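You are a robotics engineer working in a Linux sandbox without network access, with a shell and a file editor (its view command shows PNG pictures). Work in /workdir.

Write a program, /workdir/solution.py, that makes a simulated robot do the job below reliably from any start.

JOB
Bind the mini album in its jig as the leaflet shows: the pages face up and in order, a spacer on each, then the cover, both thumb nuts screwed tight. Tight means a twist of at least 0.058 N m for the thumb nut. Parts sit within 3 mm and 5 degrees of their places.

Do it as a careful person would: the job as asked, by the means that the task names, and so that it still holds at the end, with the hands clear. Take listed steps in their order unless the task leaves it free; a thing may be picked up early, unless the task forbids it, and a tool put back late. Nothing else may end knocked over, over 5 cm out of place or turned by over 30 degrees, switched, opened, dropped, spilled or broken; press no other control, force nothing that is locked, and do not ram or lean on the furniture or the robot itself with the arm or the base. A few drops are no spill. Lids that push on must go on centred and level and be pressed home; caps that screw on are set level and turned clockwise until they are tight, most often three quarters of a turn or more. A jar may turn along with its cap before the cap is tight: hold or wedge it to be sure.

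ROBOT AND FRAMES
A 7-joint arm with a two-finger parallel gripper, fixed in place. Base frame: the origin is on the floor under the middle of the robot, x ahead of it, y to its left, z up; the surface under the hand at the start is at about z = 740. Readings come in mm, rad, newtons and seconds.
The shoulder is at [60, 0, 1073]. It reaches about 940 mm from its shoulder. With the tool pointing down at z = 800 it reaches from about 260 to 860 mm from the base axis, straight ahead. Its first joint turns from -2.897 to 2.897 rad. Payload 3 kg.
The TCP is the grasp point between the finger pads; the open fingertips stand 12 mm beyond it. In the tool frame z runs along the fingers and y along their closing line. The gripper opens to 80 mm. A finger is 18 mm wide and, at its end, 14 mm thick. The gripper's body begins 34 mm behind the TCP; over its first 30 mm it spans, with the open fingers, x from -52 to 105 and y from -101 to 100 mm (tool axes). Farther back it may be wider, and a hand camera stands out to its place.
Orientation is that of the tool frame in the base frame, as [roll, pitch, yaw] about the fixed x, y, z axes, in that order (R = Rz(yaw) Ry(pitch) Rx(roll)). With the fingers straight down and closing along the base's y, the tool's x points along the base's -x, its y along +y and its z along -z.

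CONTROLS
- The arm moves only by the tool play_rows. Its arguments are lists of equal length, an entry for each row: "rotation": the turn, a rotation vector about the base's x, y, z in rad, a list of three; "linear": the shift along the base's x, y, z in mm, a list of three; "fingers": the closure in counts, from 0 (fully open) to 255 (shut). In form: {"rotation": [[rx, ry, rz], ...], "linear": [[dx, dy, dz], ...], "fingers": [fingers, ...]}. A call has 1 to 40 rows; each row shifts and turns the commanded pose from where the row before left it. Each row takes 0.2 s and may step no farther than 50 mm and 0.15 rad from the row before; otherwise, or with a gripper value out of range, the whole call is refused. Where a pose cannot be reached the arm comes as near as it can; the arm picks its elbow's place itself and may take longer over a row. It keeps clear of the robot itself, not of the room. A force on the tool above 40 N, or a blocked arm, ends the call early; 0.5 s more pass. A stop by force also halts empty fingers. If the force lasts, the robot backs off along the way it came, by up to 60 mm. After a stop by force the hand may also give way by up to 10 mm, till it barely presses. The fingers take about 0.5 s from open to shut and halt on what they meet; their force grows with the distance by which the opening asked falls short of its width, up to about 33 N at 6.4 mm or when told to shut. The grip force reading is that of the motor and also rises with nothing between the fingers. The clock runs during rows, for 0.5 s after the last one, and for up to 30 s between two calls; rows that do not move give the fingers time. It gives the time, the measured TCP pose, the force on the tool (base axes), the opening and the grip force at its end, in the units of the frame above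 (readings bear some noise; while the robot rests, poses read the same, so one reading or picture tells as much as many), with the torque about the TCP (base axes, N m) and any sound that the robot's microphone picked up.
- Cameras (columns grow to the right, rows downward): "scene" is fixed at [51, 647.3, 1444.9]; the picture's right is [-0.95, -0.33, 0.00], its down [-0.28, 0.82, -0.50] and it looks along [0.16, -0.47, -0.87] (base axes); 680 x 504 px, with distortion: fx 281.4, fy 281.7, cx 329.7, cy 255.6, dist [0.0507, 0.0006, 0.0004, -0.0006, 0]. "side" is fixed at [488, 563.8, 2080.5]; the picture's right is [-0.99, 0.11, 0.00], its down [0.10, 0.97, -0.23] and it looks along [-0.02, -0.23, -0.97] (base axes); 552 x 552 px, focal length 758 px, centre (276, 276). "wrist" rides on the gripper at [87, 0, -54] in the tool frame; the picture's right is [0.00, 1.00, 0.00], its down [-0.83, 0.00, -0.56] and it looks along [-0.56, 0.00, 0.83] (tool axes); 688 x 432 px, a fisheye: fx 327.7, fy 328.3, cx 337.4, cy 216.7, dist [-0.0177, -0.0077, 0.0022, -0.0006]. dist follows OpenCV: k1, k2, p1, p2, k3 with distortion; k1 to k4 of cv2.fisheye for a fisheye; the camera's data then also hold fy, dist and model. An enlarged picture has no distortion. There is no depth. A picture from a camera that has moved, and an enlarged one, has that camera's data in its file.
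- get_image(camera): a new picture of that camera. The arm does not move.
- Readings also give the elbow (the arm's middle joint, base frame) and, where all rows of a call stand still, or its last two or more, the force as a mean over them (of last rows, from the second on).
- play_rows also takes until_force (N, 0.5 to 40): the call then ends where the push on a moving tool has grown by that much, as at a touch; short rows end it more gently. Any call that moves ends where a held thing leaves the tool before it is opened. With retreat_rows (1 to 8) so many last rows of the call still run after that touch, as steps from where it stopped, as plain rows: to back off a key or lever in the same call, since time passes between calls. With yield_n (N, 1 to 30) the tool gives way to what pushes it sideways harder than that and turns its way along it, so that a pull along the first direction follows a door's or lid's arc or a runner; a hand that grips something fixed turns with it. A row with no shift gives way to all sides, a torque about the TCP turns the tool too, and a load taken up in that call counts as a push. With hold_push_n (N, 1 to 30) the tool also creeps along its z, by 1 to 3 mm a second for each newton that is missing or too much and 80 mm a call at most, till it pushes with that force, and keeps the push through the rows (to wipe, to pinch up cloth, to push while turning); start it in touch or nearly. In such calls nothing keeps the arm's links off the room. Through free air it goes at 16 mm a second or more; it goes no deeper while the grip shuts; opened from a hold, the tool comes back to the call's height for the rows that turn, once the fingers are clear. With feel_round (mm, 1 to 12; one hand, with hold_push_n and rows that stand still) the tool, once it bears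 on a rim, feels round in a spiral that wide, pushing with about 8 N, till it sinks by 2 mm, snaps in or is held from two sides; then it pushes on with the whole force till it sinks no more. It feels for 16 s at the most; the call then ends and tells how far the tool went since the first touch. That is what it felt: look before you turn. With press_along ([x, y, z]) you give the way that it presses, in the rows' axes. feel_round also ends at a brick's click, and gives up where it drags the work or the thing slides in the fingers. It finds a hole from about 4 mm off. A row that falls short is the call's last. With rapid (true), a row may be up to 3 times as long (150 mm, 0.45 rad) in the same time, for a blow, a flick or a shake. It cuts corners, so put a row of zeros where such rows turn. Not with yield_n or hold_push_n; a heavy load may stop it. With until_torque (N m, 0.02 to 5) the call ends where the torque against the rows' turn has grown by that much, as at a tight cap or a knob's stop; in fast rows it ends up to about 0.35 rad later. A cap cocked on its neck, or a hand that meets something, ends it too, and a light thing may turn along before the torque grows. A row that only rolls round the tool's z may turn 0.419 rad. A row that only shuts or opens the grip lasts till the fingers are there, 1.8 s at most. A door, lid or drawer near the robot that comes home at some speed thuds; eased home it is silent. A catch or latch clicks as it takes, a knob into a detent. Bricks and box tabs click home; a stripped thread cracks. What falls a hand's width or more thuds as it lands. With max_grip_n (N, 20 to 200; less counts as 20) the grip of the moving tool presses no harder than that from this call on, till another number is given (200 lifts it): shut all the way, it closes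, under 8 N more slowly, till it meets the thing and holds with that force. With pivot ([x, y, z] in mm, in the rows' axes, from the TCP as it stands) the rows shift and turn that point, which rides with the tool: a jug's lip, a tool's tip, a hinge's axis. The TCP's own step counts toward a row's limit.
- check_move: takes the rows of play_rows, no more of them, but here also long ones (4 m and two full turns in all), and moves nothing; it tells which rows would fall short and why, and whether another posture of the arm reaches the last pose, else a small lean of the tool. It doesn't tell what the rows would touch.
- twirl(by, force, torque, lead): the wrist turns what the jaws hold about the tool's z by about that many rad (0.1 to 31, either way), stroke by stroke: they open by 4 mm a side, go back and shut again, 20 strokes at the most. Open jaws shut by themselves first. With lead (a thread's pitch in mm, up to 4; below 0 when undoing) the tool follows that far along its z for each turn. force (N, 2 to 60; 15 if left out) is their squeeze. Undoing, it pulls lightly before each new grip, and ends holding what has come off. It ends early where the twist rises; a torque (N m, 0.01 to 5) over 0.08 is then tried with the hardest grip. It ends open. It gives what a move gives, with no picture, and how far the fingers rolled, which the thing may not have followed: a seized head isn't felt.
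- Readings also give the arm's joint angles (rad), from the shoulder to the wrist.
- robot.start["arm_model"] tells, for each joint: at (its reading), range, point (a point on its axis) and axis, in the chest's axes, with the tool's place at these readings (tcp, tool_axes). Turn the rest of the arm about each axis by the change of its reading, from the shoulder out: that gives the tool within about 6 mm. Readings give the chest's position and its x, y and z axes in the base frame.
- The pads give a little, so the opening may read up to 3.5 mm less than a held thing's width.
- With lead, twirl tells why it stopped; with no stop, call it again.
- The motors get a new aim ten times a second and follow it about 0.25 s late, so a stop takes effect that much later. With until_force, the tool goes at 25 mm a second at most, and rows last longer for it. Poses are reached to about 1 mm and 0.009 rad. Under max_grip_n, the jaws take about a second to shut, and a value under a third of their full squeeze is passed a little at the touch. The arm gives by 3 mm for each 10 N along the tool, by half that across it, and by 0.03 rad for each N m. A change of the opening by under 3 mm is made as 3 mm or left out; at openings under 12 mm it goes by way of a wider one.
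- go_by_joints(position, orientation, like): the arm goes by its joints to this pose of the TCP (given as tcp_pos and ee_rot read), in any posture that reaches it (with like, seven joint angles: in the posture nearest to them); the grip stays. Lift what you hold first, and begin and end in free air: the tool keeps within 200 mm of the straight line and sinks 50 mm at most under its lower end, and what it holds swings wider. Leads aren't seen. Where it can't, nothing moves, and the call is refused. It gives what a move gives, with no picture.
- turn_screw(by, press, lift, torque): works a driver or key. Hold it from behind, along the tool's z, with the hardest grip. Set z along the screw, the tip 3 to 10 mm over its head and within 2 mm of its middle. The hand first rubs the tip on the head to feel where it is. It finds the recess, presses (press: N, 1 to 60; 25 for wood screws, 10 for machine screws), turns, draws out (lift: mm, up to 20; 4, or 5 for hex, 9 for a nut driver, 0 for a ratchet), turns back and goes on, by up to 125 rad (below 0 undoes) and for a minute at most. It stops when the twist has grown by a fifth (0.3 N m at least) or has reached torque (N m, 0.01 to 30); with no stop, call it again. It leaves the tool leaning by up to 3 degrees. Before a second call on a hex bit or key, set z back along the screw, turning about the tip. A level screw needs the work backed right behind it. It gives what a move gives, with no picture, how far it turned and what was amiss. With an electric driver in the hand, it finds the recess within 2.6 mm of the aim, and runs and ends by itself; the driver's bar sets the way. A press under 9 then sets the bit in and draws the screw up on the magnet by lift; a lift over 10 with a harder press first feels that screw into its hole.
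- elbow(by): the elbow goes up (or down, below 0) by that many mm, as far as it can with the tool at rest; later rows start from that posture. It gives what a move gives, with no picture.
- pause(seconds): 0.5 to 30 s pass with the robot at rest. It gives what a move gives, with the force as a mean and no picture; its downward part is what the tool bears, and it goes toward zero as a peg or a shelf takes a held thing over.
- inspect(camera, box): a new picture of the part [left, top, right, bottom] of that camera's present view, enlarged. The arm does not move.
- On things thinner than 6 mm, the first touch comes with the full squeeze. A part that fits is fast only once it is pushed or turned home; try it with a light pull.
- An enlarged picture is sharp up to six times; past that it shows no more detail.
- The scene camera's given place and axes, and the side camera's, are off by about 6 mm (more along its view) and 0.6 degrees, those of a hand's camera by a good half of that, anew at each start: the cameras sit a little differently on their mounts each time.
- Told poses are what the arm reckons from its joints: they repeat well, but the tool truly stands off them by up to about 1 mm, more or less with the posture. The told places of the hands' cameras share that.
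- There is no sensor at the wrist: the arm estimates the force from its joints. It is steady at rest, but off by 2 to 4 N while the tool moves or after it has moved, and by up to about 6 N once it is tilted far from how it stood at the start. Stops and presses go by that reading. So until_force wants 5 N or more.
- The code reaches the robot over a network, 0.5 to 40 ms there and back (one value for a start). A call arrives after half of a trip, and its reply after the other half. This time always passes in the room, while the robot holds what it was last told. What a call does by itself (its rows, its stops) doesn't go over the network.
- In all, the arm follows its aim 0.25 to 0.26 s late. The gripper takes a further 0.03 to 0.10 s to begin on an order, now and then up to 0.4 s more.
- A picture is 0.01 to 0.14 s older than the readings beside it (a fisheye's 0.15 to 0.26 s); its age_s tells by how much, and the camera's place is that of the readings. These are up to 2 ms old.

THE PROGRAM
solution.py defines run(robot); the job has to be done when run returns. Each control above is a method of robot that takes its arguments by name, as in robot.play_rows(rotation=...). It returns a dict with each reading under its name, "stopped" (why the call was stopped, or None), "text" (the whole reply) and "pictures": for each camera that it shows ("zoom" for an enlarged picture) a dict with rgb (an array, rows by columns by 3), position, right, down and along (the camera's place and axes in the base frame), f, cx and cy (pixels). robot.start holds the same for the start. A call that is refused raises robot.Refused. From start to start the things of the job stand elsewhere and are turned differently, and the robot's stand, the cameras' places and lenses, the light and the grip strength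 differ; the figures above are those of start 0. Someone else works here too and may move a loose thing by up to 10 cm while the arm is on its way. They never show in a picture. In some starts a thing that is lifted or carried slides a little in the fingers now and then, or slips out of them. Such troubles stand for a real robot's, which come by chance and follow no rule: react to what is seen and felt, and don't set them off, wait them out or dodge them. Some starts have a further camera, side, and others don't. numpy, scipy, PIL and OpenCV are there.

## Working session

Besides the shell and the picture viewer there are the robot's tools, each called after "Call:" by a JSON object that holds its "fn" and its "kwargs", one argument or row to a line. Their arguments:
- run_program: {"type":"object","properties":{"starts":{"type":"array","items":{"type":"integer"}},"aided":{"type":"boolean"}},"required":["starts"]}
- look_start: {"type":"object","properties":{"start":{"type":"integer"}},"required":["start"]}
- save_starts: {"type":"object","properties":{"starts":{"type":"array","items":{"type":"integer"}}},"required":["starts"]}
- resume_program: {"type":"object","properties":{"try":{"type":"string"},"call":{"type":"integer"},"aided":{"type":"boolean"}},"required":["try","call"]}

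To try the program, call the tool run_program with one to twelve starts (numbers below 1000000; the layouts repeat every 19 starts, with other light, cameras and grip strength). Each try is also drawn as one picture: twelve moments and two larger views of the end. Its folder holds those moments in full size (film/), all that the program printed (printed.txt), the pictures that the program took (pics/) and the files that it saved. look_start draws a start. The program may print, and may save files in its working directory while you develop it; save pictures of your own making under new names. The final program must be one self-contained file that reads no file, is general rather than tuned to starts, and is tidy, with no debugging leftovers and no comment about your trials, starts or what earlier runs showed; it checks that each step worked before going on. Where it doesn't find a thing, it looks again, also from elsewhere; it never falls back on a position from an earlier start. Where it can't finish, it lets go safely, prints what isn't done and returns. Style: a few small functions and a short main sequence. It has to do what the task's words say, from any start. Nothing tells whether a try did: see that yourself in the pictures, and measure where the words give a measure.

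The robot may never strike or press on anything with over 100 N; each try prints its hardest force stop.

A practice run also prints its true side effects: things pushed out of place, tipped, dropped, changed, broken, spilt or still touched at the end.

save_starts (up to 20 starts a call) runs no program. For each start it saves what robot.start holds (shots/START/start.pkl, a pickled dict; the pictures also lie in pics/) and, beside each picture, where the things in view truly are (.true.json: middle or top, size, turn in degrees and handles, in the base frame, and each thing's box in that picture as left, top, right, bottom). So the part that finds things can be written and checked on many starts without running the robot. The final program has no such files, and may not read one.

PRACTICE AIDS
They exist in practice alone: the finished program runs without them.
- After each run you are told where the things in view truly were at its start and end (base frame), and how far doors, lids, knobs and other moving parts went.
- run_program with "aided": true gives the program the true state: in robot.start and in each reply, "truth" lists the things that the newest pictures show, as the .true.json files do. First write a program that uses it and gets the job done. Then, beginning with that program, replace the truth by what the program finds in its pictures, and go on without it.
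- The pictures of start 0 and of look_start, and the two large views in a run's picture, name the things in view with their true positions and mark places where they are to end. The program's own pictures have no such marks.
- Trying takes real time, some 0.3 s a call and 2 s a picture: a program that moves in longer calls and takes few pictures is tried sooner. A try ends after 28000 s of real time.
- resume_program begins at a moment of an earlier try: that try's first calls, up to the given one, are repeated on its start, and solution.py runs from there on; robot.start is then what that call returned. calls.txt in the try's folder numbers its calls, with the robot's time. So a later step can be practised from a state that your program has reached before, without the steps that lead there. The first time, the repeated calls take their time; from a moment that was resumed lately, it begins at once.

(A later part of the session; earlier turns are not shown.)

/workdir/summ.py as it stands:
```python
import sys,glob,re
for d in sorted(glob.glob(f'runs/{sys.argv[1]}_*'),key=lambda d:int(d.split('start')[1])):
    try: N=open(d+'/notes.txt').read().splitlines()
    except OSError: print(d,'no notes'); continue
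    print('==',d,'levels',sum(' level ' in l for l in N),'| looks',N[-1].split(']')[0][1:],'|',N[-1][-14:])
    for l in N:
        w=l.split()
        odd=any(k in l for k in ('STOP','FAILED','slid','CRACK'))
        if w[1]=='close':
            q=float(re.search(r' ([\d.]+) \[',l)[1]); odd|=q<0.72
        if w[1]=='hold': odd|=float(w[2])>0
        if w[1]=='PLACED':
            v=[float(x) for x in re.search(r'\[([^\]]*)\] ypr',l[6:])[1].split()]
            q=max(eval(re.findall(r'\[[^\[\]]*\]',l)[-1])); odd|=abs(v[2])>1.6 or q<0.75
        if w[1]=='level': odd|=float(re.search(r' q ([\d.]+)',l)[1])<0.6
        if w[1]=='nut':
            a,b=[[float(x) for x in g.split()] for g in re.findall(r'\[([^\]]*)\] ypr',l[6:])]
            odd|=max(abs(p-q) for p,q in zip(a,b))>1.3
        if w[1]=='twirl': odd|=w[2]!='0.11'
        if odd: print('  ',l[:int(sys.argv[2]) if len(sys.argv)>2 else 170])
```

Call:
{"fn": "run_program", "kwargs": {
  "starts": [40,41,42,43,44,45,46,47]
}}

```text
start 40: the program ran to its end; ended at 875 s after 407 calls; force stops 0; side effects: none; picture: runs/019_start40/film.png
truly, at the start (base frame, mm): heart page middle [262.0, 381.0, 755.0], turned -42.0 degrees; spacer strip middle [362.0, 169.0, 754.0], turned -41.0 degrees; star page middle [532.0, 13.0, 755.0], turned -54.0 degrees; spacer strip middle [384.0, 194.0, 754.0], turned -41.0 degrees; leaf page middle [199.0, 316.0, 755.0], turned -45.0 degrees; spacer strip middle [407.0, 220.0, 754.0], turned -41.0 degrees; butterfly page middle [672.0, 125.0, 755.0], turned -48.0 degrees; spacer strip middle [429.0, 245.0, 754.0], turned -41.0 degrees; flower page middle [324.0, 445.0, 755.0], turned -46.0 degrees; spacer strip middle [451.0, 271.0, 754.0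], turned -41.0 degrees; album cover middle [602.0, 69.0, 753.0], turned -50.0 degrees; thumb nut middle [648.0, 286.0, 746.0], turned 63.0 degrees; thumb nut middle [497.0, 160.0, 746.0], turned 32.0 degrees; spacer rest middle [407.0, 220.0, 746.0], turned -41.0 degrees; album back middle [524.0, 293.0, 778.0], turned -45.0 degrees; page rest middle [602.0, 69.0, 746.0], turned -51.0 degrees
truly, at the end (base frame, mm): heart page middle [525.0, 293.0, 762.0], turned -45.0 degrees; spacer strip middle [539.0, 308.0, 763.0], turned -45.0 degrees; star page middle [524.0, 293.0, 768.0], turned -45.0 degrees; spacer strip middle [539.0, 308.0, 775.0], turned -45.0 degrees; leaf page middle [524.0, 293.0, 774.0], turned -45.0 degrees; spacer strip middle [539.0, 308.0, 769.0], turned -45.0 degrees; butterfly page middle [524.0, 293.0, 780.0], turned -45.0 degrees; spacer strip middle [539.0, 307.0, 781.0], turned -45.0 degrees; flower page middle [524.0, 293.0, 786.0], turned -45.0 degrees; spacer strip middle [539.0, 307.0, 787.0], turned -45.0 degrees; album cover middle [524.0, 293.0, 790.0], turned -45.0 degrees; thumb nut middle [571.0, 276.0, 797.0], turned -67.0 degrees; thumb nut middle [507.0, 340.0, 798.0], turned -76.0 degrees; album back middle [524.0, 293.0, 778.0], turned -45.0 degrees; spacer rest middle [406.0, 220.0, 746.0], turned -41.0 degrees; page rest middle [602.0, 69.0, 746.0], turned -51.0 degrees

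start 41: the program ran to its end; ended at 1003 s after 466 calls; force stops 0; side effects: none; picture: runs/019_start41/film.png
truly, at the start (base frame, mm): heart page middle [-13.0, 483.0, 755.0], turned 13.0 degrees; spacer strip middle [180.0, 317.0, 754.0], turned -17.0 degrees; star page middle [411.0, 399.0, 755.0], turned -12.0 degrees; spacer strip middle [190.0, 350.0, 754.0], turned -17.0 degrees; leaf page middle [4.0, 395.0, 755.0], turned 10.0 degrees; spacer strip middle [200.0, 382.0, 754.0], turned -17.0 degrees; butterfly page middle [439.0, 577.0, 755.0], turned -6.0 degrees; spacer strip middle [210.0, 415.0, 754.0], turned -17.0 degrees; flower page middle [-30.0, 572.0, 755.0], turned 9.0 degrees; spacer strip middle [219.0, 448.0, 754.0], turned -17.0 degrees; album cover middle [425.0, 488.0, 753.0], turned -8.0 degrees; thumb nut middle [106.0, 447.0, 746.0], turned 7.0 degrees; thumb nut middle [230.0, 586.0, 746.0], turned -69.0 degrees; page rest middle [-13.0, 483.0, 746.0], turned 11.0 degrees; spacer rest middle [200.0, 382.0, 746.0], turned -17.0 degrees; album back middle [213.0, 528.0, 778.0], turned 0.0 degrees
truly, at the end (base frame, mm): heart page middle [213.0, 528.0, 762.0], turned 0.0 degrees; spacer strip middle [213.0, 549.0, 763.0], turned 0.0 degrees; star page middle [213.0, 528.0, 768.0], turned 0.0 degrees; spacer strip middle [214.0, 549.0, 769.0], turned 0.0 degrees; leaf page middle [214.0, 528.0, 774.0], turned 0.0 degrees; spacer strip middle [214.0, 549.0, 775.0], turned 0.0 degrees; butterfly page middle [214.0, 528.0, 780.0], turned 0.0 degrees; spacer strip middle [214.0, 549.0, 781.0], turned 0.0 degrees; flower page middle [213.0, 528.0, 786.0], turned 0.0 degrees; spacer strip middle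 [213.0, 549.0, 787.0], turned 0.0 degrees; album cover middle [213.0, 528.0, 790.0], turned 0.0 degrees; thumb nut middle [169.0, 549.0, 797.0], turned -92.0 degrees; thumb nut middle [259.0, 549.0, 797.0], turned -83.0 degrees; album back middle [214.0, 528.0, 778.0], turned 0.0 degrees; spacer rest middle [200.0, 382.0, 746.0], turned -17.0 degrees; page rest middle [425.0, 488.0, 746.0], turned -9.0 degrees

start 42: the program ran to its end; ended at 953 s after 458 calls; force stops 0; side effects: none; picture: runs/019_start42/film.png
truly, at the start (base frame, mm): heart page middle [333.0, 427.0, 755.0], turned -39.0 degrees; spacer strip middle [375.0, 146.0, 754.0], turned -26.0 degrees; star page middle [584.0, 44.0, 755.0], turned -57.0 degrees; spacer strip middle [390.0, 177.0, 754.0], turned -26.0 degrees; leaf page middle [275.0, 359.0, 755.0], turned -42.0 degrees; spacer strip middle [405.0, 207.0, 754.0], turned -26.0 degrees; butterfly page middle [729.0, 151.0, 755.0], turned -51.0 degrees; spacer strip middle [420.0, 238.0, 754.0], turned -26.0 degrees; flower page middle [392.0, 495.0, 755.0], turned -43.0 degrees; spacer strip middle [435.0, 268.0, 754.0], turned -26.0 degrees; album cover middle [656.0, 98.0, 753.0], turned -53.0 degrees; thumb nut middle [656.0, 275.0, 746.0], turned -68.0 degrees; thumb nut middle [500.0, 120.0, 746.0], turned 55.0 degrees; page rest middle [656.0, 98.0, 746.0], turned -54.0 degrees; spacer rest middle [405.0, 207.0, 746.0], turned -26.0 degrees; album back middle [524.0, 293.0, 778.0], turned -45.0 degrees
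truly, at the end (base frame, mm): heart page middle [524.0, 293.0, 762.0], turned -45.0 degrees; spacer strip middle [539.0, 307.0, 787.0], turned -45.0 degrees; star page middle [524.0, 293.0, 768.0], turned -45.0 degrees; spacer strip middle [539.0, 307.0, 775.0], turned -45.0 degrees; leaf page middle [524.0, 293.0, 774.0], turned -45.0 degrees; spacer strip middle [539.0, 308.0, 763.0], turned -45.0 degrees; butterfly page middle [524.0, 293.0, 780.0], turned -45.0 degrees; spacer strip middle [539.0, 308.0, 769.0], turned -45.0 degrees; flower page middle [524.0, 293.0, 786.0], turned -45.0 degrees; spacer strip middle [539.0, 307.0, 781.0], turned -45.0 degrees; album cover middle [524.0, 293.0, 790.0], turned -45.0 degrees; thumb nut middle [655.0, 353.0, 749.0], turned 66.0 degrees; thumb nut middle [507.0, 339.0, 797.0], turned -47.0 degrees; leaflet middle [754.0, 433.0, 873.0], turned -32.0 degrees; album back middle [524.0, 293.0, 778.0], turned -45.0 degrees; page rest middle [656.0, 98.0, 746.0], turned -54.0 degrees
Not done: no thumb nut could be found and taken

start 43: the program ran to its end; ended at 846 s after 349 calls; force stops 0; side effects: none; picture: runs/019_start43/film.png
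truly, at the start (base frame, mm): heart page middle [218.0, 456.0, 755.0], turned -44.0 degrees; spacer strip middle [319.0, 201.0, 754.0], turned -32.0 degrees; star page middle [496.0, 78.0, 755.0], turned -43.0 degrees; spacer strip middle [337.0, 230.0, 754.0], turned -32.0 degrees; leaf page middle [154.0, 393.0, 755.0], turned -47.0 degrees; spacer strip middle [355.0, 259.0, 754.0], turned -32.0 degrees; butterfly page middle [612.0, 216.0, 755.0], turned -37.0 degrees; spacer strip middle [373.0, 287.0, 754.0], turned -32.0 degrees; flower page middle [283.0, 519.0, 755.0], turned -48.0 degrees; spacer strip middle [392.0, 316.0, 754.0], turned -32.0 degrees; album cover middle [554.0, 147.0, 753.0], turned -39.0 degrees; thumb nut middle [455.0, 451.0, 746.0], turned -90.0 degrees; thumb nut middle [540.0, 373.0, 746.0], turned -166.0 degrees; page rest middle [218.0, 456.0, 746.0], turned -46.0 degrees; album back middle [453.0, 364.0, 778.0], turned -45.0 degrees; spacer rest middle [355.0, 259.0, 746.0], turned -32.0 degrees
truly, at the end (base frame, mm): heart page middle [453.0, 364.0, 762.0], turned -45.0 degrees; spacer strip middle [468.0, 378.0, 763.0], turned -45.0 degrees; star page middle [453.0, 364.0, 768.0], turned -45.0 degrees; spacer strip middle [468.0, 378.0, 775.0], turned -45.0 degrees; leaf page middle [453.0, 364.0, 774.0], turned -44.0 degrees; spacer strip middle [468.0, 378.0, 781.0], turned -45.0 degrees; butterfly page middle [453.0, 364.0, 780.0], turned -45.0 degrees; spacer strip middle [468.0, 379.0, 769.0], turned -45.0 degrees; flower page middle [453.0, 363.0, 786.0], turned -45.0 degrees; spacer strip middle [468.0, 378.0, 787.0], turned -45.0 degrees; album cover middle [453.0, 363.0, 790.0], turned -45.0 degrees; thumb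 nut middle [500.0, 347.0, 797.0], turned 121.0 degrees; thumb nut middle [436.0, 410.0, 797.0], turned 97.0 degrees; album back middle [453.0, 364.0, 778.0], turned -45.0 degrees; spacer rest middle [355.0, 258.0, 746.0], turned -32.0 degrees; page rest middle [554.0, 147.0, 746.0], turned -40.0 degrees

start 44: the program ran to its end; ended at 918 s after 418 calls; force stops 0; side effects: none; picture: runs/019_start44/film.png
truly, at the start (base frame, mm): heart page middle [397.0, -218.0, 755.0], turned -128.0 degrees; spacer strip middle [135.0, -322.0, 754.0], turned -145.0 degrees; star page middle [16.0, -493.0, 755.0], turned -143.0 degrees; spacer strip middle [155.0, -350.0, 754.0], turned -145.0 degrees; leaf page middle [329.0, -160.0, 755.0], turned -131.0 degrees; spacer strip middle [175.0, -378.0, 754.0], turned -145.0 degrees; butterfly page middle [131.0, -632.0, 755.0], turned -137.0 degrees; spacer strip middle [194.0, -406.0, 754.0], turned -145.0 degrees; flower page middle [466.0, -276.0, 755.0], turned -132.0 degrees; spacer strip middle [214.0, -433.0, 754.0], turned -145.0 degrees; album cover middle [73.0, -562.0, 753.0], turned -139.0 degrees; thumb nut middle [296.0, -292.0, 746.0], turned -112.0 degrees; thumb nut middle [218.0, -669.0, 746.0], turned -121.0 degrees; page rest middle [397.0, -218.0, 746.0], turned -130.0 degrees; spacer rest middle [175.0, -378.0, 746.0], turned -145.0 degrees; album back middle [293.0, -453.0, 778.0], turned -135.0 degrees
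truly, at the end (base frame, mm): heart page middle [293.0, -453.0, 762.0], turned -135.0 degrees; spacer strip middle [308.0, -468.0, 763.0], turned -135.0 degrees; star page middle [293.0, -453.0, 768.0], turned -135.0 degrees; spacer strip middle [308.0, -468.0, 769.0], turned -135.0 degrees; leaf page middle [293.0, -454.0, 774.0], turned -135.0 degrees; spacer strip middle [308.0, -468.0, 775.0], turned -135.0 degrees; butterfly page middle [293.0, -453.0, 780.0], turned -135.0 degrees; spacer strip middle [307.0, -468.0, 781.0], turned -135.0 degrees; flower page middle [293.0, -453.0, 785.0], turned -135.0 degrees; spacer strip middle [308.0, -468.0, 786.0], turned -135.0 degrees; album cover middle [293.0, -453.0, 790.0], turned -135.0 degrees; thumb nut middle [276.0, -500.0, 797.0], turned 115.0 degrees; thumb nut middle [339.0, -436.0, 797.0], turned 21.0 degrees; album back middle [293.0, -453.0, 778.0], turned -135.0 degrees; spacer rest middle [175.0, -378.0, 746.0], turned -145.0 degrees; page rest middle [73.0, -562.0, 746.0], turned -140.0 degrees

start 45: the program ran to its end; ended at 781 s after 402 calls; force stops 0; side effects: none; picture: runs/019_start45/film.png
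truly, at the start (base frame, mm): heart page middle [223.0, 452.0, 755.0], turned -40.0 degrees; spacer strip middle [306.0, 208.0, 754.0], turned -28.0 degrees; star page middle [464.0, 85.0, 755.0], turned -48.0 degrees; spacer strip middle [322.0, 238.0, 754.0], turned -28.0 degrees; leaf page middle [164.0, 385.0, 755.0], turned -43.0 degrees; spacer strip middle [338.0, 268.0, 754.0], turned -28.0 degrees; butterfly page middle [592.0, 211.0, 755.0], turned -42.0 degrees; spacer strip middle [354.0, 298.0, 754.0], turned -28.0 degrees; flower page middle [283.0, 519.0, 755.0], turned -44.0 degrees; spacer strip middle [370.0, 328.0, 754.0], turned -28.0 degrees; album cover middle [528.0, 148.0, 753.0], turned -44.0 degrees; thumb nut middle [500.0, 436.0, 746.0], turned 55.0 degrees; thumb nut middle [642.0, 118.0, 746.0], turned 124.0 degrees; page rest middle [223.0, 452.0, 746.0], turned -42.0 degrees; spacer rest middle [338.0, 268.0, 746.0], turned -28.0 degrees; album back middle [453.0, 364.0, 778.0], turned -45.0 degrees
truly, at the end (base frame, mm): heart page middle [453.0, 364.0, 762.0], turned -45.0 degrees; spacer strip middle [468.0, 379.0, 763.0], turned -45.0 degrees; star page middle [453.0, 364.0, 768.0], turned -45.0 degrees; spacer strip middle [468.0, 379.0, 775.0], turned -45.0 degrees; leaf page middle [454.0, 364.0, 774.0], turned -45.0 degrees; spacer strip middle [468.0, 379.0, 781.0], turned -45.0 degrees; butterfly page middle [453.0, 364.0, 780.0], turned -45.0 degrees; spacer strip middle [468.0, 379.0, 769.0], turned -45.0 degrees; flower page middle [453.0, 364.0, 786.0], turned -45.0 degrees; spacer strip middle [468.0, 379.0, 787.0], turned -45.0 degrees; album cover middle [454.0, 364.0, 790.0], turned -45.0 degrees; thumb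 nut middle [425.0, 376.0, 801.0], turned -18.0 degrees; thumb nut middle [437.0, 411.0, 797.0], turned 88.0 degrees; album back middle [454.0, 364.0, 778.0], turned -45.0 degrees; page rest middle [528.0, 148.0, 746.0], turned -45.0 degrees; spacer rest middle [338.0, 268.0, 746.0], turned -28.0 degrees
Not done: no thumb nut could be found and taken

start 46: the program ran to its end; ended at 820 s after 340 calls; force stops 0; side effects: none; picture: runs/019_start46/film.png
truly, at the start (base frame, mm): heart page middle [441.0, 444.0, 755.0], turned -35.0 degrees; spacer strip middle [502.0, 153.0, 754.0], turned -23.0 degrees; star page middle [636.0, 36.0, 755.0], turned -56.0 degrees; spacer strip middle [515.0, 185.0, 754.0], turned -23.0 degrees; leaf page middle [388.0, 372.0, 755.0], turned -38.0 degrees; spacer strip middle [528.0, 216.0, 754.0], turned -23.0 degrees; butterfly page middle [779.0, 146.0, 755.0], turned -50.0 degrees; spacer strip middle [542.0, 247.0, 754.0], turned -23.0 degrees; flower page middle [495.0, 516.0, 755.0], turned -39.0 degrees; spacer strip middle [555.0, 279.0, 754.0], turned -23.0 degrees; album cover middle [708.0, 91.0, 753.0], turned -52.0 degrees; thumb nut middle [739.0, 359.0, 746.0], turned -83.0 degrees; thumb nut middle [824.0, 221.0, 746.0], turned -60.0 degrees; page rest middle [441.0, 444.0, 746.0], turned -37.0 degrees; spacer rest middle [528.0, 216.0, 746.0], turned -23.0 degrees; album back middle [630.0, 329.0, 778.0], turned -45.0 degrees
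truly, at the end (base frame, mm): heart page middle [630.0, 329.0, 762.0], turned -45.0 degrees; spacer strip middle [645.0, 344.0, 769.0], turned -45.0 degrees; star page middle [629.0, 329.0, 768.0], turned -45.0 degrees; spacer strip middle [644.0, 344.0, 775.0], turned -45.0 degrees; leaf page middle [630.0, 329.0, 774.0], turned -45.0 degrees; spacer strip middle [645.0, 343.0, 781.0], turned -45.0 degrees; butterfly page middle [630.0, 329.0, 780.0], turned -44.0 degrees; spacer strip middle [644.0, 344.0, 763.0], turned -45.0 degrees; flower page middle [630.0, 328.0, 786.0], turned -45.0 degrees; spacer strip middle [645.0, 343.0, 787.0], turned -45.0 degrees; album cover middle [630.0, 329.0, 790.0], turned -45.0 degrees; thumb nut middle [613.0, 375.0, 797.0], turned -175.0 degrees; thumb nut middle [677.0, 312.0, 797.0], turned -171.0 degrees; album back middle [630.0, 329.0, 778.0], turned -45.0 degrees; spacer rest middle [528.0, 216.0, 746.0], turned -23.0 degrees; page rest middle [708.0, 91.0, 746.0], turned -53.0 degrees

start 47: the program ran to its end; ended at 563 s after 429 calls; force stops 0; side effects: none; picture: runs/019_start47/film.png
truly, at the start (base frame, mm): heart page middle [355.0, -269.0, 755.0], turned -121.0 degrees; spacer strip middle [127.0, -330.0, 754.0], turned -146.0 degrees; star page middle [-30.0, -481.0, 755.0], turned -141.0 degrees; spacer strip middle [146.0, -358.0, 754.0], turned -146.0 degrees; leaf page middle [279.0, -220.0, 755.0], turned -124.0 degrees; spacer strip middle [166.0, -386.0, 754.0], turned -146.0 degrees; butterfly page middle [92.0, -614.0, 755.0], turned -135.0 degrees; spacer strip middle [185.0, -414.0, 754.0], turned -146.0 degrees; flower page middle [430.0, -317.0, 755.0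], turned -125.0 degrees; spacer strip middle [204.0, -443.0, 754.0], turned -146.0 degrees; album cover middle [31.0, -548.0, 753.0], turned -137.0 degrees; thumb nut middle [277.0, -560.0, 746.0], turned -158.0 degrees; thumb nut middle [229.0, -668.0, 746.0], turned 22.0 degrees; page rest middle [355.0, -269.0, 746.0], turned -123.0 degrees; album back middle [258.0, -489.0, 778.0], turned -135.0 degrees; spacer rest middle [166.0, -386.0, 746.0], turned -146.0 degrees
truly, at the end (base frame, mm): heart page middle [258.0, -490.0, 762.0], turned -135.0 degrees; spacer strip middle [272.0, -504.0, 763.0], turned -135.0 degrees; star page middle [-29.0, -485.0, 755.0], turned -140.0 degrees; spacer strip middle [146.0, -358.0, 754.0], turned -146.0 degrees; leaf page middle [279.0, -220.0, 755.0], turned -124.0 degrees; spacer strip middle [166.0, -386.0, 754.0], turned -146.0 degrees; butterfly page middle [92.0, -614.0, 755.0], turned -135.0 degrees; spacer strip middle [185.0, -414.0, 754.0], turned -146.0 degrees; flower page middle [430.0, -317.0, 755.0], turned -125.0 degrees; spacer strip middle [204.0, -443.0, 754.0], turned -146.0 degrees; album cover middle [31.0, -548.0, 753.0], turned -137.0 degrees; thumb nut middle [277.0, -560.0, 746.0], turned -158.0 degrees; thumb nut middle [229.0, -668.0, 746.0], turned 22.0 degrees; album back middle [258.0, -489.0, 778.0], turned -135.0 degrees; spacer rest middle [166.0, -386.0, 746.0], turned -146.0 degrees; page rest middle [31.0, -548.0, 746.0], turned -138.0 degrees
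Not done: the star page is not down on the posts
```

```bash
cd /workdir && python summ.py 019 | cut -c1-175 | awk '/start47/{c=0;p=1} !p||c++<8'
```

```text
== runs/019_start40 levels 82 | looks 134 | 34] DONE 875.4
   [98] hold 2.54 [-35.44 -68.1   -3.65] ypr [3.62 0.   0.05] lean 0.0 0.0 1.0 [-2.3 -3.1 26.9 29.9 79.9]
   [98] slid [2.1, 0.0, -0.4]
   [130] GRASP FAILED 0.0
== runs/019_start41 levels 91 | looks 156 | 6] DONE 1003.0
   [81] hold 1.02 [  7.22 -81.37  -3.99] ypr [-16.46   0.05   0.03] lean 0.0 0.0 1.0 [ 8.  -1.8 31.1 29.5 79.6]
   [81] slid [0.7, 2.0, 0.5]
   [98]   level 37.5 err [[-2.18, -0.07, 3.57], [-2.4, 0.07, -2.7]] q 0.45 posts [ 0.85 -0.21] 0.15 off [[-2.7, -0.52], [-2.92, 0.45]] F -0.5 held [ 5.2 -0.1  8.2]
   [99]   level 44 err [[-0.43, 0.11, 3.42], [-0.65, -0.34, -2.84]] q 0.36 posts [ 0. -0.] 0.0 off [[-0.53, 0.5], [-0.75, 0.05]] F 0.5 held [5.2 0.2 8.5]
   [105] PLACED spacer strip [-0.    0.32  2.52] ypr [ 0.01 -0.02  0.  ] [0.03, 0.03, 0.0] 466.4
   [137] hold 0.89 [17.65 57.86 -8.68] ypr [83.01 -0.04  0.05] lean 0.25 0.0 0.9999999999999999 [ 0.7  9.3 25.1 12.  40.2]
   [138] close thumb nut 0.44 [230.7  588.36 747.15] ypr [78.45 -0.01  0.  ] twist -0.63 0.024
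   [140] GRASP FAILED 0.0
   [145] hold 0.86 [17.66 57.89 -8.73] ypr [96.58 -0.05  0.04] lean 0.25 0.0 0.9999999999999999 [ 1.2  7.5 27.5 13.1 46.3]
   [146] close thumb nut 0.29 [230.68 586.81 749.51] ypr [95.96 -0.   -0.  ] twist -0.4 -0.176
   [151] hold 2.11 [17.15 57.76 -8.52] ypr [78.86 -0.04  0.05] lean 0.25 0.0 0.9999999999999999 [-0.6  7.5 22.9 11.6 36.6]
   [152] close thumb nut 0.44 [230.75 588.25 747.48] ypr [75.61 -0.01 -0.  ] twist -0.7 0.072
   [153] hold 2.07 [17.73 58.   -8.57] ypr [-96.42   0.04  -0.05] lean 0.0 0.0 1.0 [ 0.8  1.9  7.4  2.2 57.5]
   [155] nut in hand [0.13 0.15 0.41] ypr [0.07 0.   0.09] [2.05 0.05 0.41] ypr [0.07 0.   0.09] 0.54
== runs/019_start42 levels 52 | looks 140 | t -0.53 -0.473
   [17] close spacer strip 0.58 [418.56 238.22 756.54] ypr [-26.29  -0.52   0.15] twist -1.83 0.929
   [19] close spacer strip 0.58 [388.11 177.6  756.64] ypr [-26.27  -0.48  -0.07] twist -1.73 0.906
   [21] close spacer strip 0.61 [403.54 207.67 756.37] ypr [-26.28  -0.23  -0.01] twist -1.78 0.915
   [35] close spacer strip 0.61 [419.1  237.83 756.34] ypr [-26.3   -0.27   0.05] twist -1.83 1.042
   [55] close spacer strip 0.6 [372.68 146.95 756.69] ypr [-26.3   -0.37  -0.11] twist -1.67 0.881
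   [71] close spacer strip 0.59 [372.65 147.07 756.72] ypr [-26.3   -0.51  -0.47] twist -1.67 0.922
   [107] GRASP FAILED 0.0
   [111] PLACED thumb nut [-0.1  -0.   -3.81] ypr [ 0. -0.  0.] [0.06, 0.02] 748.6
   [113] close thumb nut 0.33 [581.1  371.64 750.13] ypr [53.65 -0.   -0.  ] twist -0.49 -0.176
   [115] close thumb nut 0.58 [579.15 372.78 749.86] ypr [78.26 -0.   -0.01] twist -0.04 -0.586
   [116] nut in hand [-0.24  0.03 -0.34] ypr [-0.21  0.11  0.2 ] [ 2.87  0.19 -0.35] ypr [-0.21  0.11  0.2 ] 0.35
   [117] close thumb nut 0.71 [517.05 290.13 801.5 ] ypr [-44.85  -0.02  -0.04] twist -2.13 1.279
   [118] nut in hand [-0.28 -0.78 -0.  ] ypr [0.27 0.04 0.05] [ 1.09 -0.61 -0.  ] ypr [0.27 0.04 0.05] 0.23
   [119] PLACED thumb nut [ 0.01 -0.   -3.69] ypr [0. 0. 0.] [0.08, 0.0] 830.2
   [120] hold 1.88 [ 51.65 136.11  -8.18] ypr [113.25  -0.05   0.  ] lean 0.0 0.0 1.0 [ 2.1  5.9 -0.2 16.2 24.5]
   [121] close thumb nut 0.25 [657.13 356.34 748.8 ] ypr [65.81 -0.   -0.  ] twist -0.13 -0.539
   [122] hold 3.38 [ 53.82 136.65  -6.98] ypr [89.99 -0.04  0.02] lean 0.0 0.0 1.0 [ 3.4  1.5  1.   5.4 23.2]
   [123] close thumb nut 0.25 [658.29 354.95 749.93] ypr [45.77  0.   -0.  ] twist -0.53 -0.152
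   [124] hold 1.61 [ 53.73 136.71  -7.26] ypr [113.12  -0.05   0.  ] lean 0.4 0.0 1.0 [ 1.4 15.8 17.7  2.3 36.2]
   [125] close thumb nut 0.42 [657.17 356.89 751.72] ypr [68.26  0.    0.  ] twist -0.1 -1.009
   [126] hold 3.79 [ 52.7  136.81  -7.36] ypr [-98.34   0.04  -0.03] lean 0.4 0.0 1.0 [-1.2  2.7 27.  -2.1 36.3]
   [127] close thumb nut 0.19 [654.89 352.44 749.85] ypr [-141.39   -0.      0.  ] twist 2.47 -2.651
   [130] hold 4.84 [ 51.82 136.76  -7.75] ypr [114.09  -0.05   0.  ] lean 0.0 0.0 1.0 [ 2.6  3.8  0.1 16.6 23.8]
   [131] close thumb nut 0.23 [656.85 355.96 749.73] ypr [68.09 -0.   -0.  ] twist -0.11 -0.661
   [132] hold 4.75 [ 53.87 136.4   -7.08] ypr [134.87  -0.05  -0.01] lean 0.4 0.0 1.0 [-0.7 -2.1 15.8 13.2 43.4]
   [133] close thumb nut 0.48 [655.36 355.1  753.37] ypr [90.02  0.    0.  ] twist 0.28 -1.543
   [133] GRASP FAILED 11.8
   [134] hold 5.3 [ 52.71 137.75  -7.31] ypr [111.28  -0.05   0.01] lean 0.4 0.0 1.0 [ 1.  16.8 17.5 -1.7 38. ]
   [135] close thumb nut 0.52 [657.72 357.88 751.81] ypr [66.15  0.    0.  ] twist -0.14 -1.122
   [135] GRASP FAILED 11.8
   [136] hold 6.52 [ 53.02 136.18  -7.61] ypr [-97.68   0.04  -0.03] lean 0.4 0.0 1.0 [-1.1  3.4 26.8 -2.  35.9]
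   [137] close thumb nut 0.31 [654.74 351.38 749.23] ypr [-140.17   -0.      0.  ] twist 2.48 -2.833
   [139] hold 6.71 [ 54.99 134.55  -7.38] ypr [89.85 -0.04  0.02] lean 0.0 0.0 1.0 [ 3.   3.4  0.6  5.  24.1]
   [140] close thumb nut 0.23 [658.   353.96 750.07] ypr [46.33  0.    0.  ] twist -0.53 -0.473
== runs/019_start43 levels 56 | looks 108 | 08] DONE 846.0
   [17] close spacer strip 0.62 [318.56 201.2  755.48] ypr [-32.37  -0.19   0.13] twist -2.01 1.246
   [31] close spacer strip 0.62 [374.   286.87 755.22] ypr [-32.39   0.23  -0.14] twist -2.09 1.18
   [48] close spacer strip 0.62 [337.01 229.89 755.32] ypr [-32.37  -0.23  -0.1 ] twist -2.04 1.239
   [62] close spacer strip 0.62 [355.38 258.58 756.  ] ypr [-32.33   0.16   0.  ] twist -2.07 1.309
   [75] hold 1.44 [-10.35 -77.83  -3.91] ypr [12.66  0.04  0.06] lean 0.0 0.0 1.0 [ 6.7 -3.3 26.6 29.6 79.6]
   [75] slid [-0.8, 1.6, -1.3]
   [77] close spacer strip 0.59 [377.9  295.08 755.95] ypr [-32.5    0.08  -0.01] twist -2.1 1.381
   [79] close spacer strip 0.62 [379.04 294.51 756.46] ypr [-32.46  -0.4    0.12] twist 1.04 -1.744
   [106] close thumb nut 0.52 [454.87 450.9  749.69] ypr [50.57 -0.    0.  ] twist -0.76 0.047
   [107] nut in hand [ 0.11 -0.   -0.21] ypr [-0.17  0.11 -0.09] [ 1.51  0.01 -0.21] ypr [-0.17  0.11 -0.09] 0.5
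== runs/019_start44 levels 90 | looks 143 | 43] DONE 917.7
   [18] close spacer strip 0.61 [ 137.33 -320.84  756.65] ypr [-144.95   -0.46   -0.07] twist -1.97 1.222
   [103] hold 1.42 [ 42.59 -71.25  -0.48] ypr [-9.48 -0.09  0.07] lean 0.0 0.0 1.0 [ 0.2  0.1 30.  32.9 82.9]
   [103] slid [0.8, 1.5, -1.4]
   [109]   level 28.5 err [[-4.48, 0.91, 3.29], [-4.48, 0.76, 3.2]] q 0.57 posts [0.46 0.55] 0.7 off [[-4.74, 0.32], [-4.74, 0.24]] F 7.5 held [4.9 0.4 9.2]
   [112]   level 37.5 err [[-4.53, 1.49, -0.49], [-4.54, 0.54, 0.3]] q 0.59 posts [0.05 0.07] 0.11 off [[-4.55, 1.06], [-4.56, 0.04]] F 2.2 held [8.4 0.4 9.6]
   [114]   level 37.5 err [[-4.46, 0.91, 5.34], [-4.78, 1.13, -2.17]] q 0.37 posts [-1.25  0.3 ] 0.04 off [[-2.96, 1.58], [-3.28, 0.58]] F 2.0 held [9.1 0.2 8. ]
   [115]   level 44 err [[-2.25, 0.58, 6.92], [-2.94, 0.73, -4.26]] q 0.31 posts [0. 0.] 0.0 off [[-2.64, 0.51], [-3.34, 0.66]] F 0.5 held [10.3  0.3  6.7]
   [116]   level 44 err [[3.69, 1.12, 3.63], [3.51, 1.19, -2.1]] q 0.55 posts [0. 0.] 0.0 off [[4.03, 0.91], [3.85, 0.98]] F 2.0 held [3.5 0.3 8.7]
== runs/019_start45 levels 66 | looks 130 | 56. -63.  -8.]
   [17] close spacer strip 0.62 [306.38 207.88 755.14] ypr [-28.34   0.08  -0.31] twist -1.98 1.22
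   [35] close spacer strip 0.62 [354.04 298.05 754.72] ypr [-28.34  -0.66  -0.15] twist -2.07 1.302
   [53] close spacer strip 0.64 [321.49 238.32 755.34] ypr [-28.34  -0.46  -0.32] twist -2.01 1.23
   [84] hold 0.92 [-33.45 -84.72  -3.49] ypr [16.27 -0.04  0.04] lean 0.0 0.0 1.0 [10.8 -2.  27.1 30.1 80.1]
   [84] slid [-0.1, -1.4, -1.7]
   [86] close spacer strip 0.62 [360.23 305.65 755.02] ypr [-28.22   0.5   -0.79] twist -2.07 1.532
   [112] PLACED thumb nut [-0.   -0.   -1.57] ypr [0. 0. 0.] [0.08, 0.0] 541.5
   [115] nut in hand [-2.68  0.01  0.48] ypr [ 0.09 23.08  0.38] [-0.34  0.36 -0.52] ypr [ 0.09 23.08  0.38] 0.52
== runs/019_start46 levels 56 | looks 107 | 07] DONE 819.6
== runs/019_start47 levels 139 | looks 171 | 3, 0.03] 563.4
   [33] STOP stopped in row 8: the force on the tool changed by as much as was asked; the commanded pos [271.9, -504.9, 781.0] [1.4, 3.8, -0.3] 15.2 119.0
   [57] PLACED star page [ 2.84  0.49 12.83] ypr [-0.15 -0.05  0.12] [0.03, 0.02, 0.04, 0.03, 0.02, 0.03, 0.02] 199.9
   [79] STOP stopped in row 9: the force on the tool changed by as much as was asked; the commanded pos [-40.2, -491.7, 761.8] [1.1, 1.6, 0.4] 56.9 265.2
   [80] PLACED star page [ 2.75  0.7  12.47] ypr [-0.14 -0.07  0.56] [0.01, 0.02, 0.05, 0.05, 0.02, 0.03, 0.03] 273.0
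   [102] PLACED star page [ 2.52  0.28 13.17] ypr [-0.2   0.15 -0.48] [0.02, 0.03, 0.04, 0.05, 0.03, 0.03, 0.03] 343.6
   [124] STOP stopped in row 9: the force on the tool changed by as much as was asked; the commanded pos [-40.9, -492.7, 761.9] [-0.1, 1.2, 1.7] 56.9 408.6
   [125] PLACED star page [ 3.23  0.31 13.46] ypr [-0.14 -0.15 -2.5 ] [0.03, 0.03, 0.04, 0.03, 0.02, 0.03, 0.03] 416.6
```

```bash
cd /workdir && grep -v seen runs/019_start47/notes.txt | awk '/close star/{p=1} p&&c++<16' | cut -c1-200; echo; grep -v seen runs/019_start42/notes.txt | awk '/PLACED album cover/{p=1} p&&c++<32' | cut -c1-200; echo; grep -v seen runs/019_start45/notes.txt | awk '/PLACED album cover/{p=1} p&&c++<32' | cut -c1-200; head -4 runs/019_start47/notes.txt
```

```text
[36] close star page 0.97 [ -30.07 -481.59  754.51] ypr [-140.56   -0.19   -0.2 ] twist -1.48 0.278
[36] at grip [ 0.2 -0.1  0.4] [-1.5, 3.1, -0.3]
[37]   level 44 err [[0.51, 0.26, 0.93], [0.51, 0.32, 0.71]] q 0.89 posts [-0.67  0.89] 0.14 off [[1.18, -0.68], [1.18, -0.51]] F -0.9 held [-0.1 -0.1  8.5]
[38]   level 37.5 err [[-0.07, 0.83, 3.86], [-0.07, 0.88, 3.9]] q 0.87 posts [0.3  1.24] 0.21 off [[-0.37, -0.14], [-0.37, -0.63]] F 5.4 held [ 0.1 -0.   8. ]
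[39]   level 44 err [[0.38, -0.07, 0.67], [0.38, -0.07, 0.39]] q 0.89 posts [-1.27  0.67] 0.16 off [[1.35, -0.56], [1.35, -0.36]] F -2.6 held [-0.3  0.   8.1]
[40]   level 37.5 err [[0.38, 0.84, 4.0], [0.38, 0.79, 4.02]] q 0.89 posts [0.6  1.35] 0.19 off [[-0.52, -0.07], [-0.52, -0.46]] F 6.5 held [-0.2 -0.   7.7]
[41]   level 44 err [[-0.39, 0.64, -0.17], [-0.39, 0.65, -0.16]] q 0.89 posts [-1.88  0.03] 0.09 off [[1.53, 0.69], [1.52, -0.28]] F -2.2 held [-0.3 -0.   7.6]
[42]   level 37.5 err [[0.33, 0.34, 3.83], [0.33, 0.43, 3.84]] q 0.89 posts [0.62 0.14] 0.21 off [[-0.25, 0.06], [-0.25, -0.37]] F 6.2 held [-0.4 -0.2  7.3]
[43]   level 44 err [[0.05, -0.06, 0.34], [0.04, 0.02, -0.13]] q 0.89 posts [-1.21  0.4 ] 0.15 off [[1.5, -0.21], [1.5, 0.01]] F -1.9 held [-0.4  0.1  7.1]
[44]   level 37.5 err [[0.08, 0.66, 3.81], [0.08, 0.59, 3.82]] q 0.89 posts [0.55 0.96] 0.21 off [[-0.23, 0.2], [-0.23, -0.22]] F 8.6 held [-0.3 -0.3  7.1]
[45]   level 44 err [[0.16, -0.15, -0.09], [0.16, -0.13, -0.06]] q 0.88 posts [-1.89 -0.14] 0.14 off [[1.66, -0.12], [1.66, -0.02]] F -2.2 held [-0.4 -0.2  7.2]
[46]   level 37.5 err [[0.09, 1.07, 3.89], [0.09, 1.01, 3.89]] q 0.87 posts [ 0.1  -0.01] 0.16 off [[-0.36, 2.24], [-0.39, -0.26]] F 7.1 held [-0.2 -0.2  6.9]
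[47]   level 44 err [[-0.09, -0.49, 0.16], [-0.09, -0.47, 0.14]] q 0.89 posts [-1.31 -0.62] 0.15 off [[1.56, -0.15], [1.56, 0.01]] F -2.2 held [-0.4 -0.   6.7]
[48]   level 37.5 err [[-0.06, 1.01, 3.85], [-0.06, 0.97, 3.86]] q 0.88 posts [0.47 0.77] 0.19 off [[-0.19, 0.19], [-0.19, -0.18]] F 7.7 held [-0.4 -0.   6.9]
[49]   level 44 err [[0.01, -0.18, -0.34], [0.01, -0.15, -0.26]] q 0.88 posts [-1.99  0.23] 0.14 off [[1.9, -0.03], [1.9, 0.01]] F -1.4 held [-0.4 -0.2  6.9]
[50]   level 37.5 err [[-0.1, 1.16, 3.83], [-0.1, 1.05, 3.86]] q 0.88 posts [-0.01  1.5 ] 0.19 off [[-0.19, 0.19], [-0.19, -0.2]] F 8.8 held [ 0.2 -0.   6.9]

[101] PLACED album cover [-0.03 -0.41 -1.09] ypr [-0.06 -0.25 -0.72] [0.91, 0.91, 0.91] 483.8
[102] hold -3.49 [ 106.98 -140.86   -9.18] ypr [59.87 -0.03  0.04] lean 0.0 0.0 1.0 [54.4 31.3 45.4 60.9 80.3]
[103] close thumb nut 0.98 [500.25 119.71 750.04] ypr [15.02 -0.   -0.  ] twist -0.79 0.274
[103] at grip [-0.   0.1 -0.5] [0.7, -0.9, 0.3]
[104] nut in hand [ 0.02 -0.09  0.54] ypr [-0.2   0.    0.09] [0.46 0.11 0.54] ypr [-0.2   0.    0.09] 0.56
[104] on tip [ 0.4  0.  -0.1] [0.1, -1.8, -0.1]
[104] twirl 0.11 None 19.722 [507.1, 339.7, 810.3] [-0.1, -2.0, 0.0] 27.4 2.068 
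[104] twirl 0.11 the twist at the wrist rose to the torque asked for 18.291 [507.3, 339.9, 807.9] [-0.3, -1.7, 0.7] 27.7 0.771 
[104] twirl 0.11 the twist at the wrist rose to the torque asked for 0.436 [507.3, 340.1, 807.6] [-0.6, -0.9, 0.0] 27.9 1.136 
[105] PLACED thumb nut [ 0.99 -0.   -1.5 ] ypr [-0.  0.  0.] [0.96, 0.96] 675.6
[106] hold -3.48 [106.67  79.47  -8.11] ypr [89.85 -0.04  0.02] lean 0.0 0.0 1.0 [24.9 29.5 37.9 16.3 61.2]
[107] close thumb nut 0.94 [656.05 275.1  750.42] ypr [45. -0. -0.] twist -0.43 -0.3
[107] at grip [ 0.2 -0.4  0.4] [-0.6, 0.2, 1.9]
[107] GRASP FAILED 0.0
[108] hold -2.75 [ 44.74 123.94  -7.94] ypr [103.24  -0.05   0.01] lean 0.0 0.0 1.0 [15.2 22.   7.   4.5 37.4]
[109] close thumb nut 0.94 [643.41 351.77 749.93] ypr [58.39 -0.    0.  ] twist -0.31 -0.396
[109] at grip [-0.5 -0.1 -0.1] [-1.5, -0.3, 2.1]
[110] nut in hand [ 0.34 -0.4   0.13] ypr [-0.03 -0.17  0.03] [ 0.9  -0.04  0.13] ypr [-0.03 -0.17  0.03] 0.56
[110] on tip [0.4 0.4 3.3] [-2.9, -1.5, 6.8]
[110] twirl 0.11 the grip shut on nothing 1.047 [571.4, 275.6, 813.1] [-0.6, -1.5, 1.1] 0.0 -0.679 
[110] twirl 0.11 the jaws are shut, and hold nothing 0.0 [571.4, 275.6, 813.1] [-0.5, -1.4, 1.2] 0.0 -0.679 
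[111] PLACED thumb nut [-0.1  -0.   -3.81] ypr [ 0. -0.  0.] [0.06, 0.02] 748.6
[112] hold -2.32 [-14.77  93.63  -7.56] ypr [97.5  -0.05  0.02] lean 0.0 0.0 1.0 [25.5 24.1 14.3  6.6 42.1]
[113] close thumb nut 0.33 [581.1  371.64 750.13] ypr [53.65 -0.   -0.  ] twist -0.49 -0.176
[114] hold -1.92 [-15.16  92.02  -6.55] ypr [122.78  -0.05  -0.01] lean 0.0 0.0 1.0 [17.6  3.9 15.3  5.9 35.9]
[115] close thumb nut 0.58 [579.15 372.78 749.86] ypr [78.26 -0.   -0.01] twist -0.04 -0.586
[115] at grip [0.1 0.1 0.1] [0.1, -1.4, -0.3]
[116] nut in hand [-0.24  0.03 -0.34] ypr [-0.21  0.11  0.2 ] [ 2.87  0.19 -0.35] ypr [-0.21  0.11  0.2 ] 0.35
[117] close thumb nut 0.71 [517.05 290.13 801.5 ] ypr [-44.85  -0.02  -0.04] twist -2.13 1.279
[117] at grip [0.6 0.4 0. ] [-0.4, -0.7, -0.2]
[118] nut in hand [-0.28 -0.78 -0.  ] ypr [0.27 0.04 0.05] [ 1.09 -0.61 -0.  ] ypr [0.27 0.04 0.05] 0.23
[118] on tip [0.2 0.5 2.9] [-1.7, -0.8, 6.8]

[108] PLACED album cover [ 0.67  0.34 -0.85] ypr [-0.3  -0.36 -0.66] [0.89, 0.89, 0.9] 482.8
[109] hold -3.17 [-15.17  85.28  -8.84] ypr [-83.96   0.05   0.04] lean 0.0 0.0 1.0 [24.2 29.2 12.6 11.2 65.6]
[110] close thumb nut 0.92 [499.6  435.73 749.47] ypr [-128.51    0.      0.  ] twist 2.47 -2.628
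[110] at grip [ 0.   0.2 -0.1] [-1.4, 0.6, -0.4]
[111] nut in hand [0.12 0.12 0.07] ypr [0.09 0.17 0.09] [1.4  0.42 0.07] ypr [0.09 0.17 0.09] 0.52
[111] on tip [-0.1  0.2  2.4] [-2.3, -1.8, 5.0]
[111] twirl 0.11 the grip shut on nothing 0.698 [435.3, 411.3, 812.6] [-0.5, -0.4, 0.2] 0.0 -0.649 
[111] twirl 0.11 the jaws are shut, and hold nothing 0.0 [435.3, 411.3, 812.6] [-0.5, -0.4, 0.3] 0.0 -0.649 
[112] PLACED thumb nut [-0.   -0.   -1.57] ypr [0. 0. 0.] [0.08, 0.0] 541.5
[113] hold -1.97 [309.16 -41.3   -7.85] ypr [-0.47 -0.03  0.05] lean 0.4 0.0 1.0 [20.7 27.5  8.6 46.9 34.9]
[114] close thumb nut 1.0 [642.21 118.05 750.21] ypr [-46.85  -0.01  -0.  ] twist -1.81 1.553
[114] at grip [0.2 0.3 0.1] [-0.6, -0.4, -0.7]
[115] nut in hand [-2.68  0.01  0.48] ypr [ 0.09 23.08  0.38] [-0.34  0.36 -0.52] ypr [ 0.09 23.08  0.38] 0.52
[116] close thumb nut 0.9 [444.73 360.74 801.09] ypr [-44.54   0.03  -0.05] twist -2.31 1.377
[116] at grip [-0.3  0.2  0.3] [-1.3, -1.2, -0.8]
[117] nut in hand [ 0.41  0.19 -0.21] ypr [ 0.13  0.03 -0.07] [ 0.65  0.35 -0.21] ypr [ 0.13  0.03 -0.07] 0.71
[117] on tip [ 0.3 -0.2  3.1] [-2.7, -1.9, 6.4]
[117] twirl 0.11 None 19.548 [435.8, 409.6, 812.0] [-0.6, -0.8, -0.7] 28.0 2.079 
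[117] twirl 0.11 the twist at the wrist rose to the torque asked for 18.012 [435.8, 410.7, 811.0] [-0.7, -0.5, -1.2] 27.9 0.763 
[117] twirl 0.11 the twist at the wrist rose to the torque asked for 0.314 [436.1, 410.8, 810.9] [-2.4, -0.7, -0.6] 27.9 1.105 
[118] PLACED thumb nut [2.15 0.   0.75] ypr [-0. -0. -0.] [0.98, 0.98] 753.3
[-1] album guess 0.92 [ 250. -488.  759.] ypr [44.  0.  0.]
[0] album 0.94 0.95 [ 260.42 -493.43  750.05] ypr [45.24 -0.01  0.  ]
[8] mount [ 0.16 -1.56 -6.86] ypr [-0.12  0.1   0.33] album [ 257.5  -488.38  758.68] ypr [-134.93   -0.     -0.04] 0.89
[8] leaflet [166.58   0.08   1.05] -311 117
```

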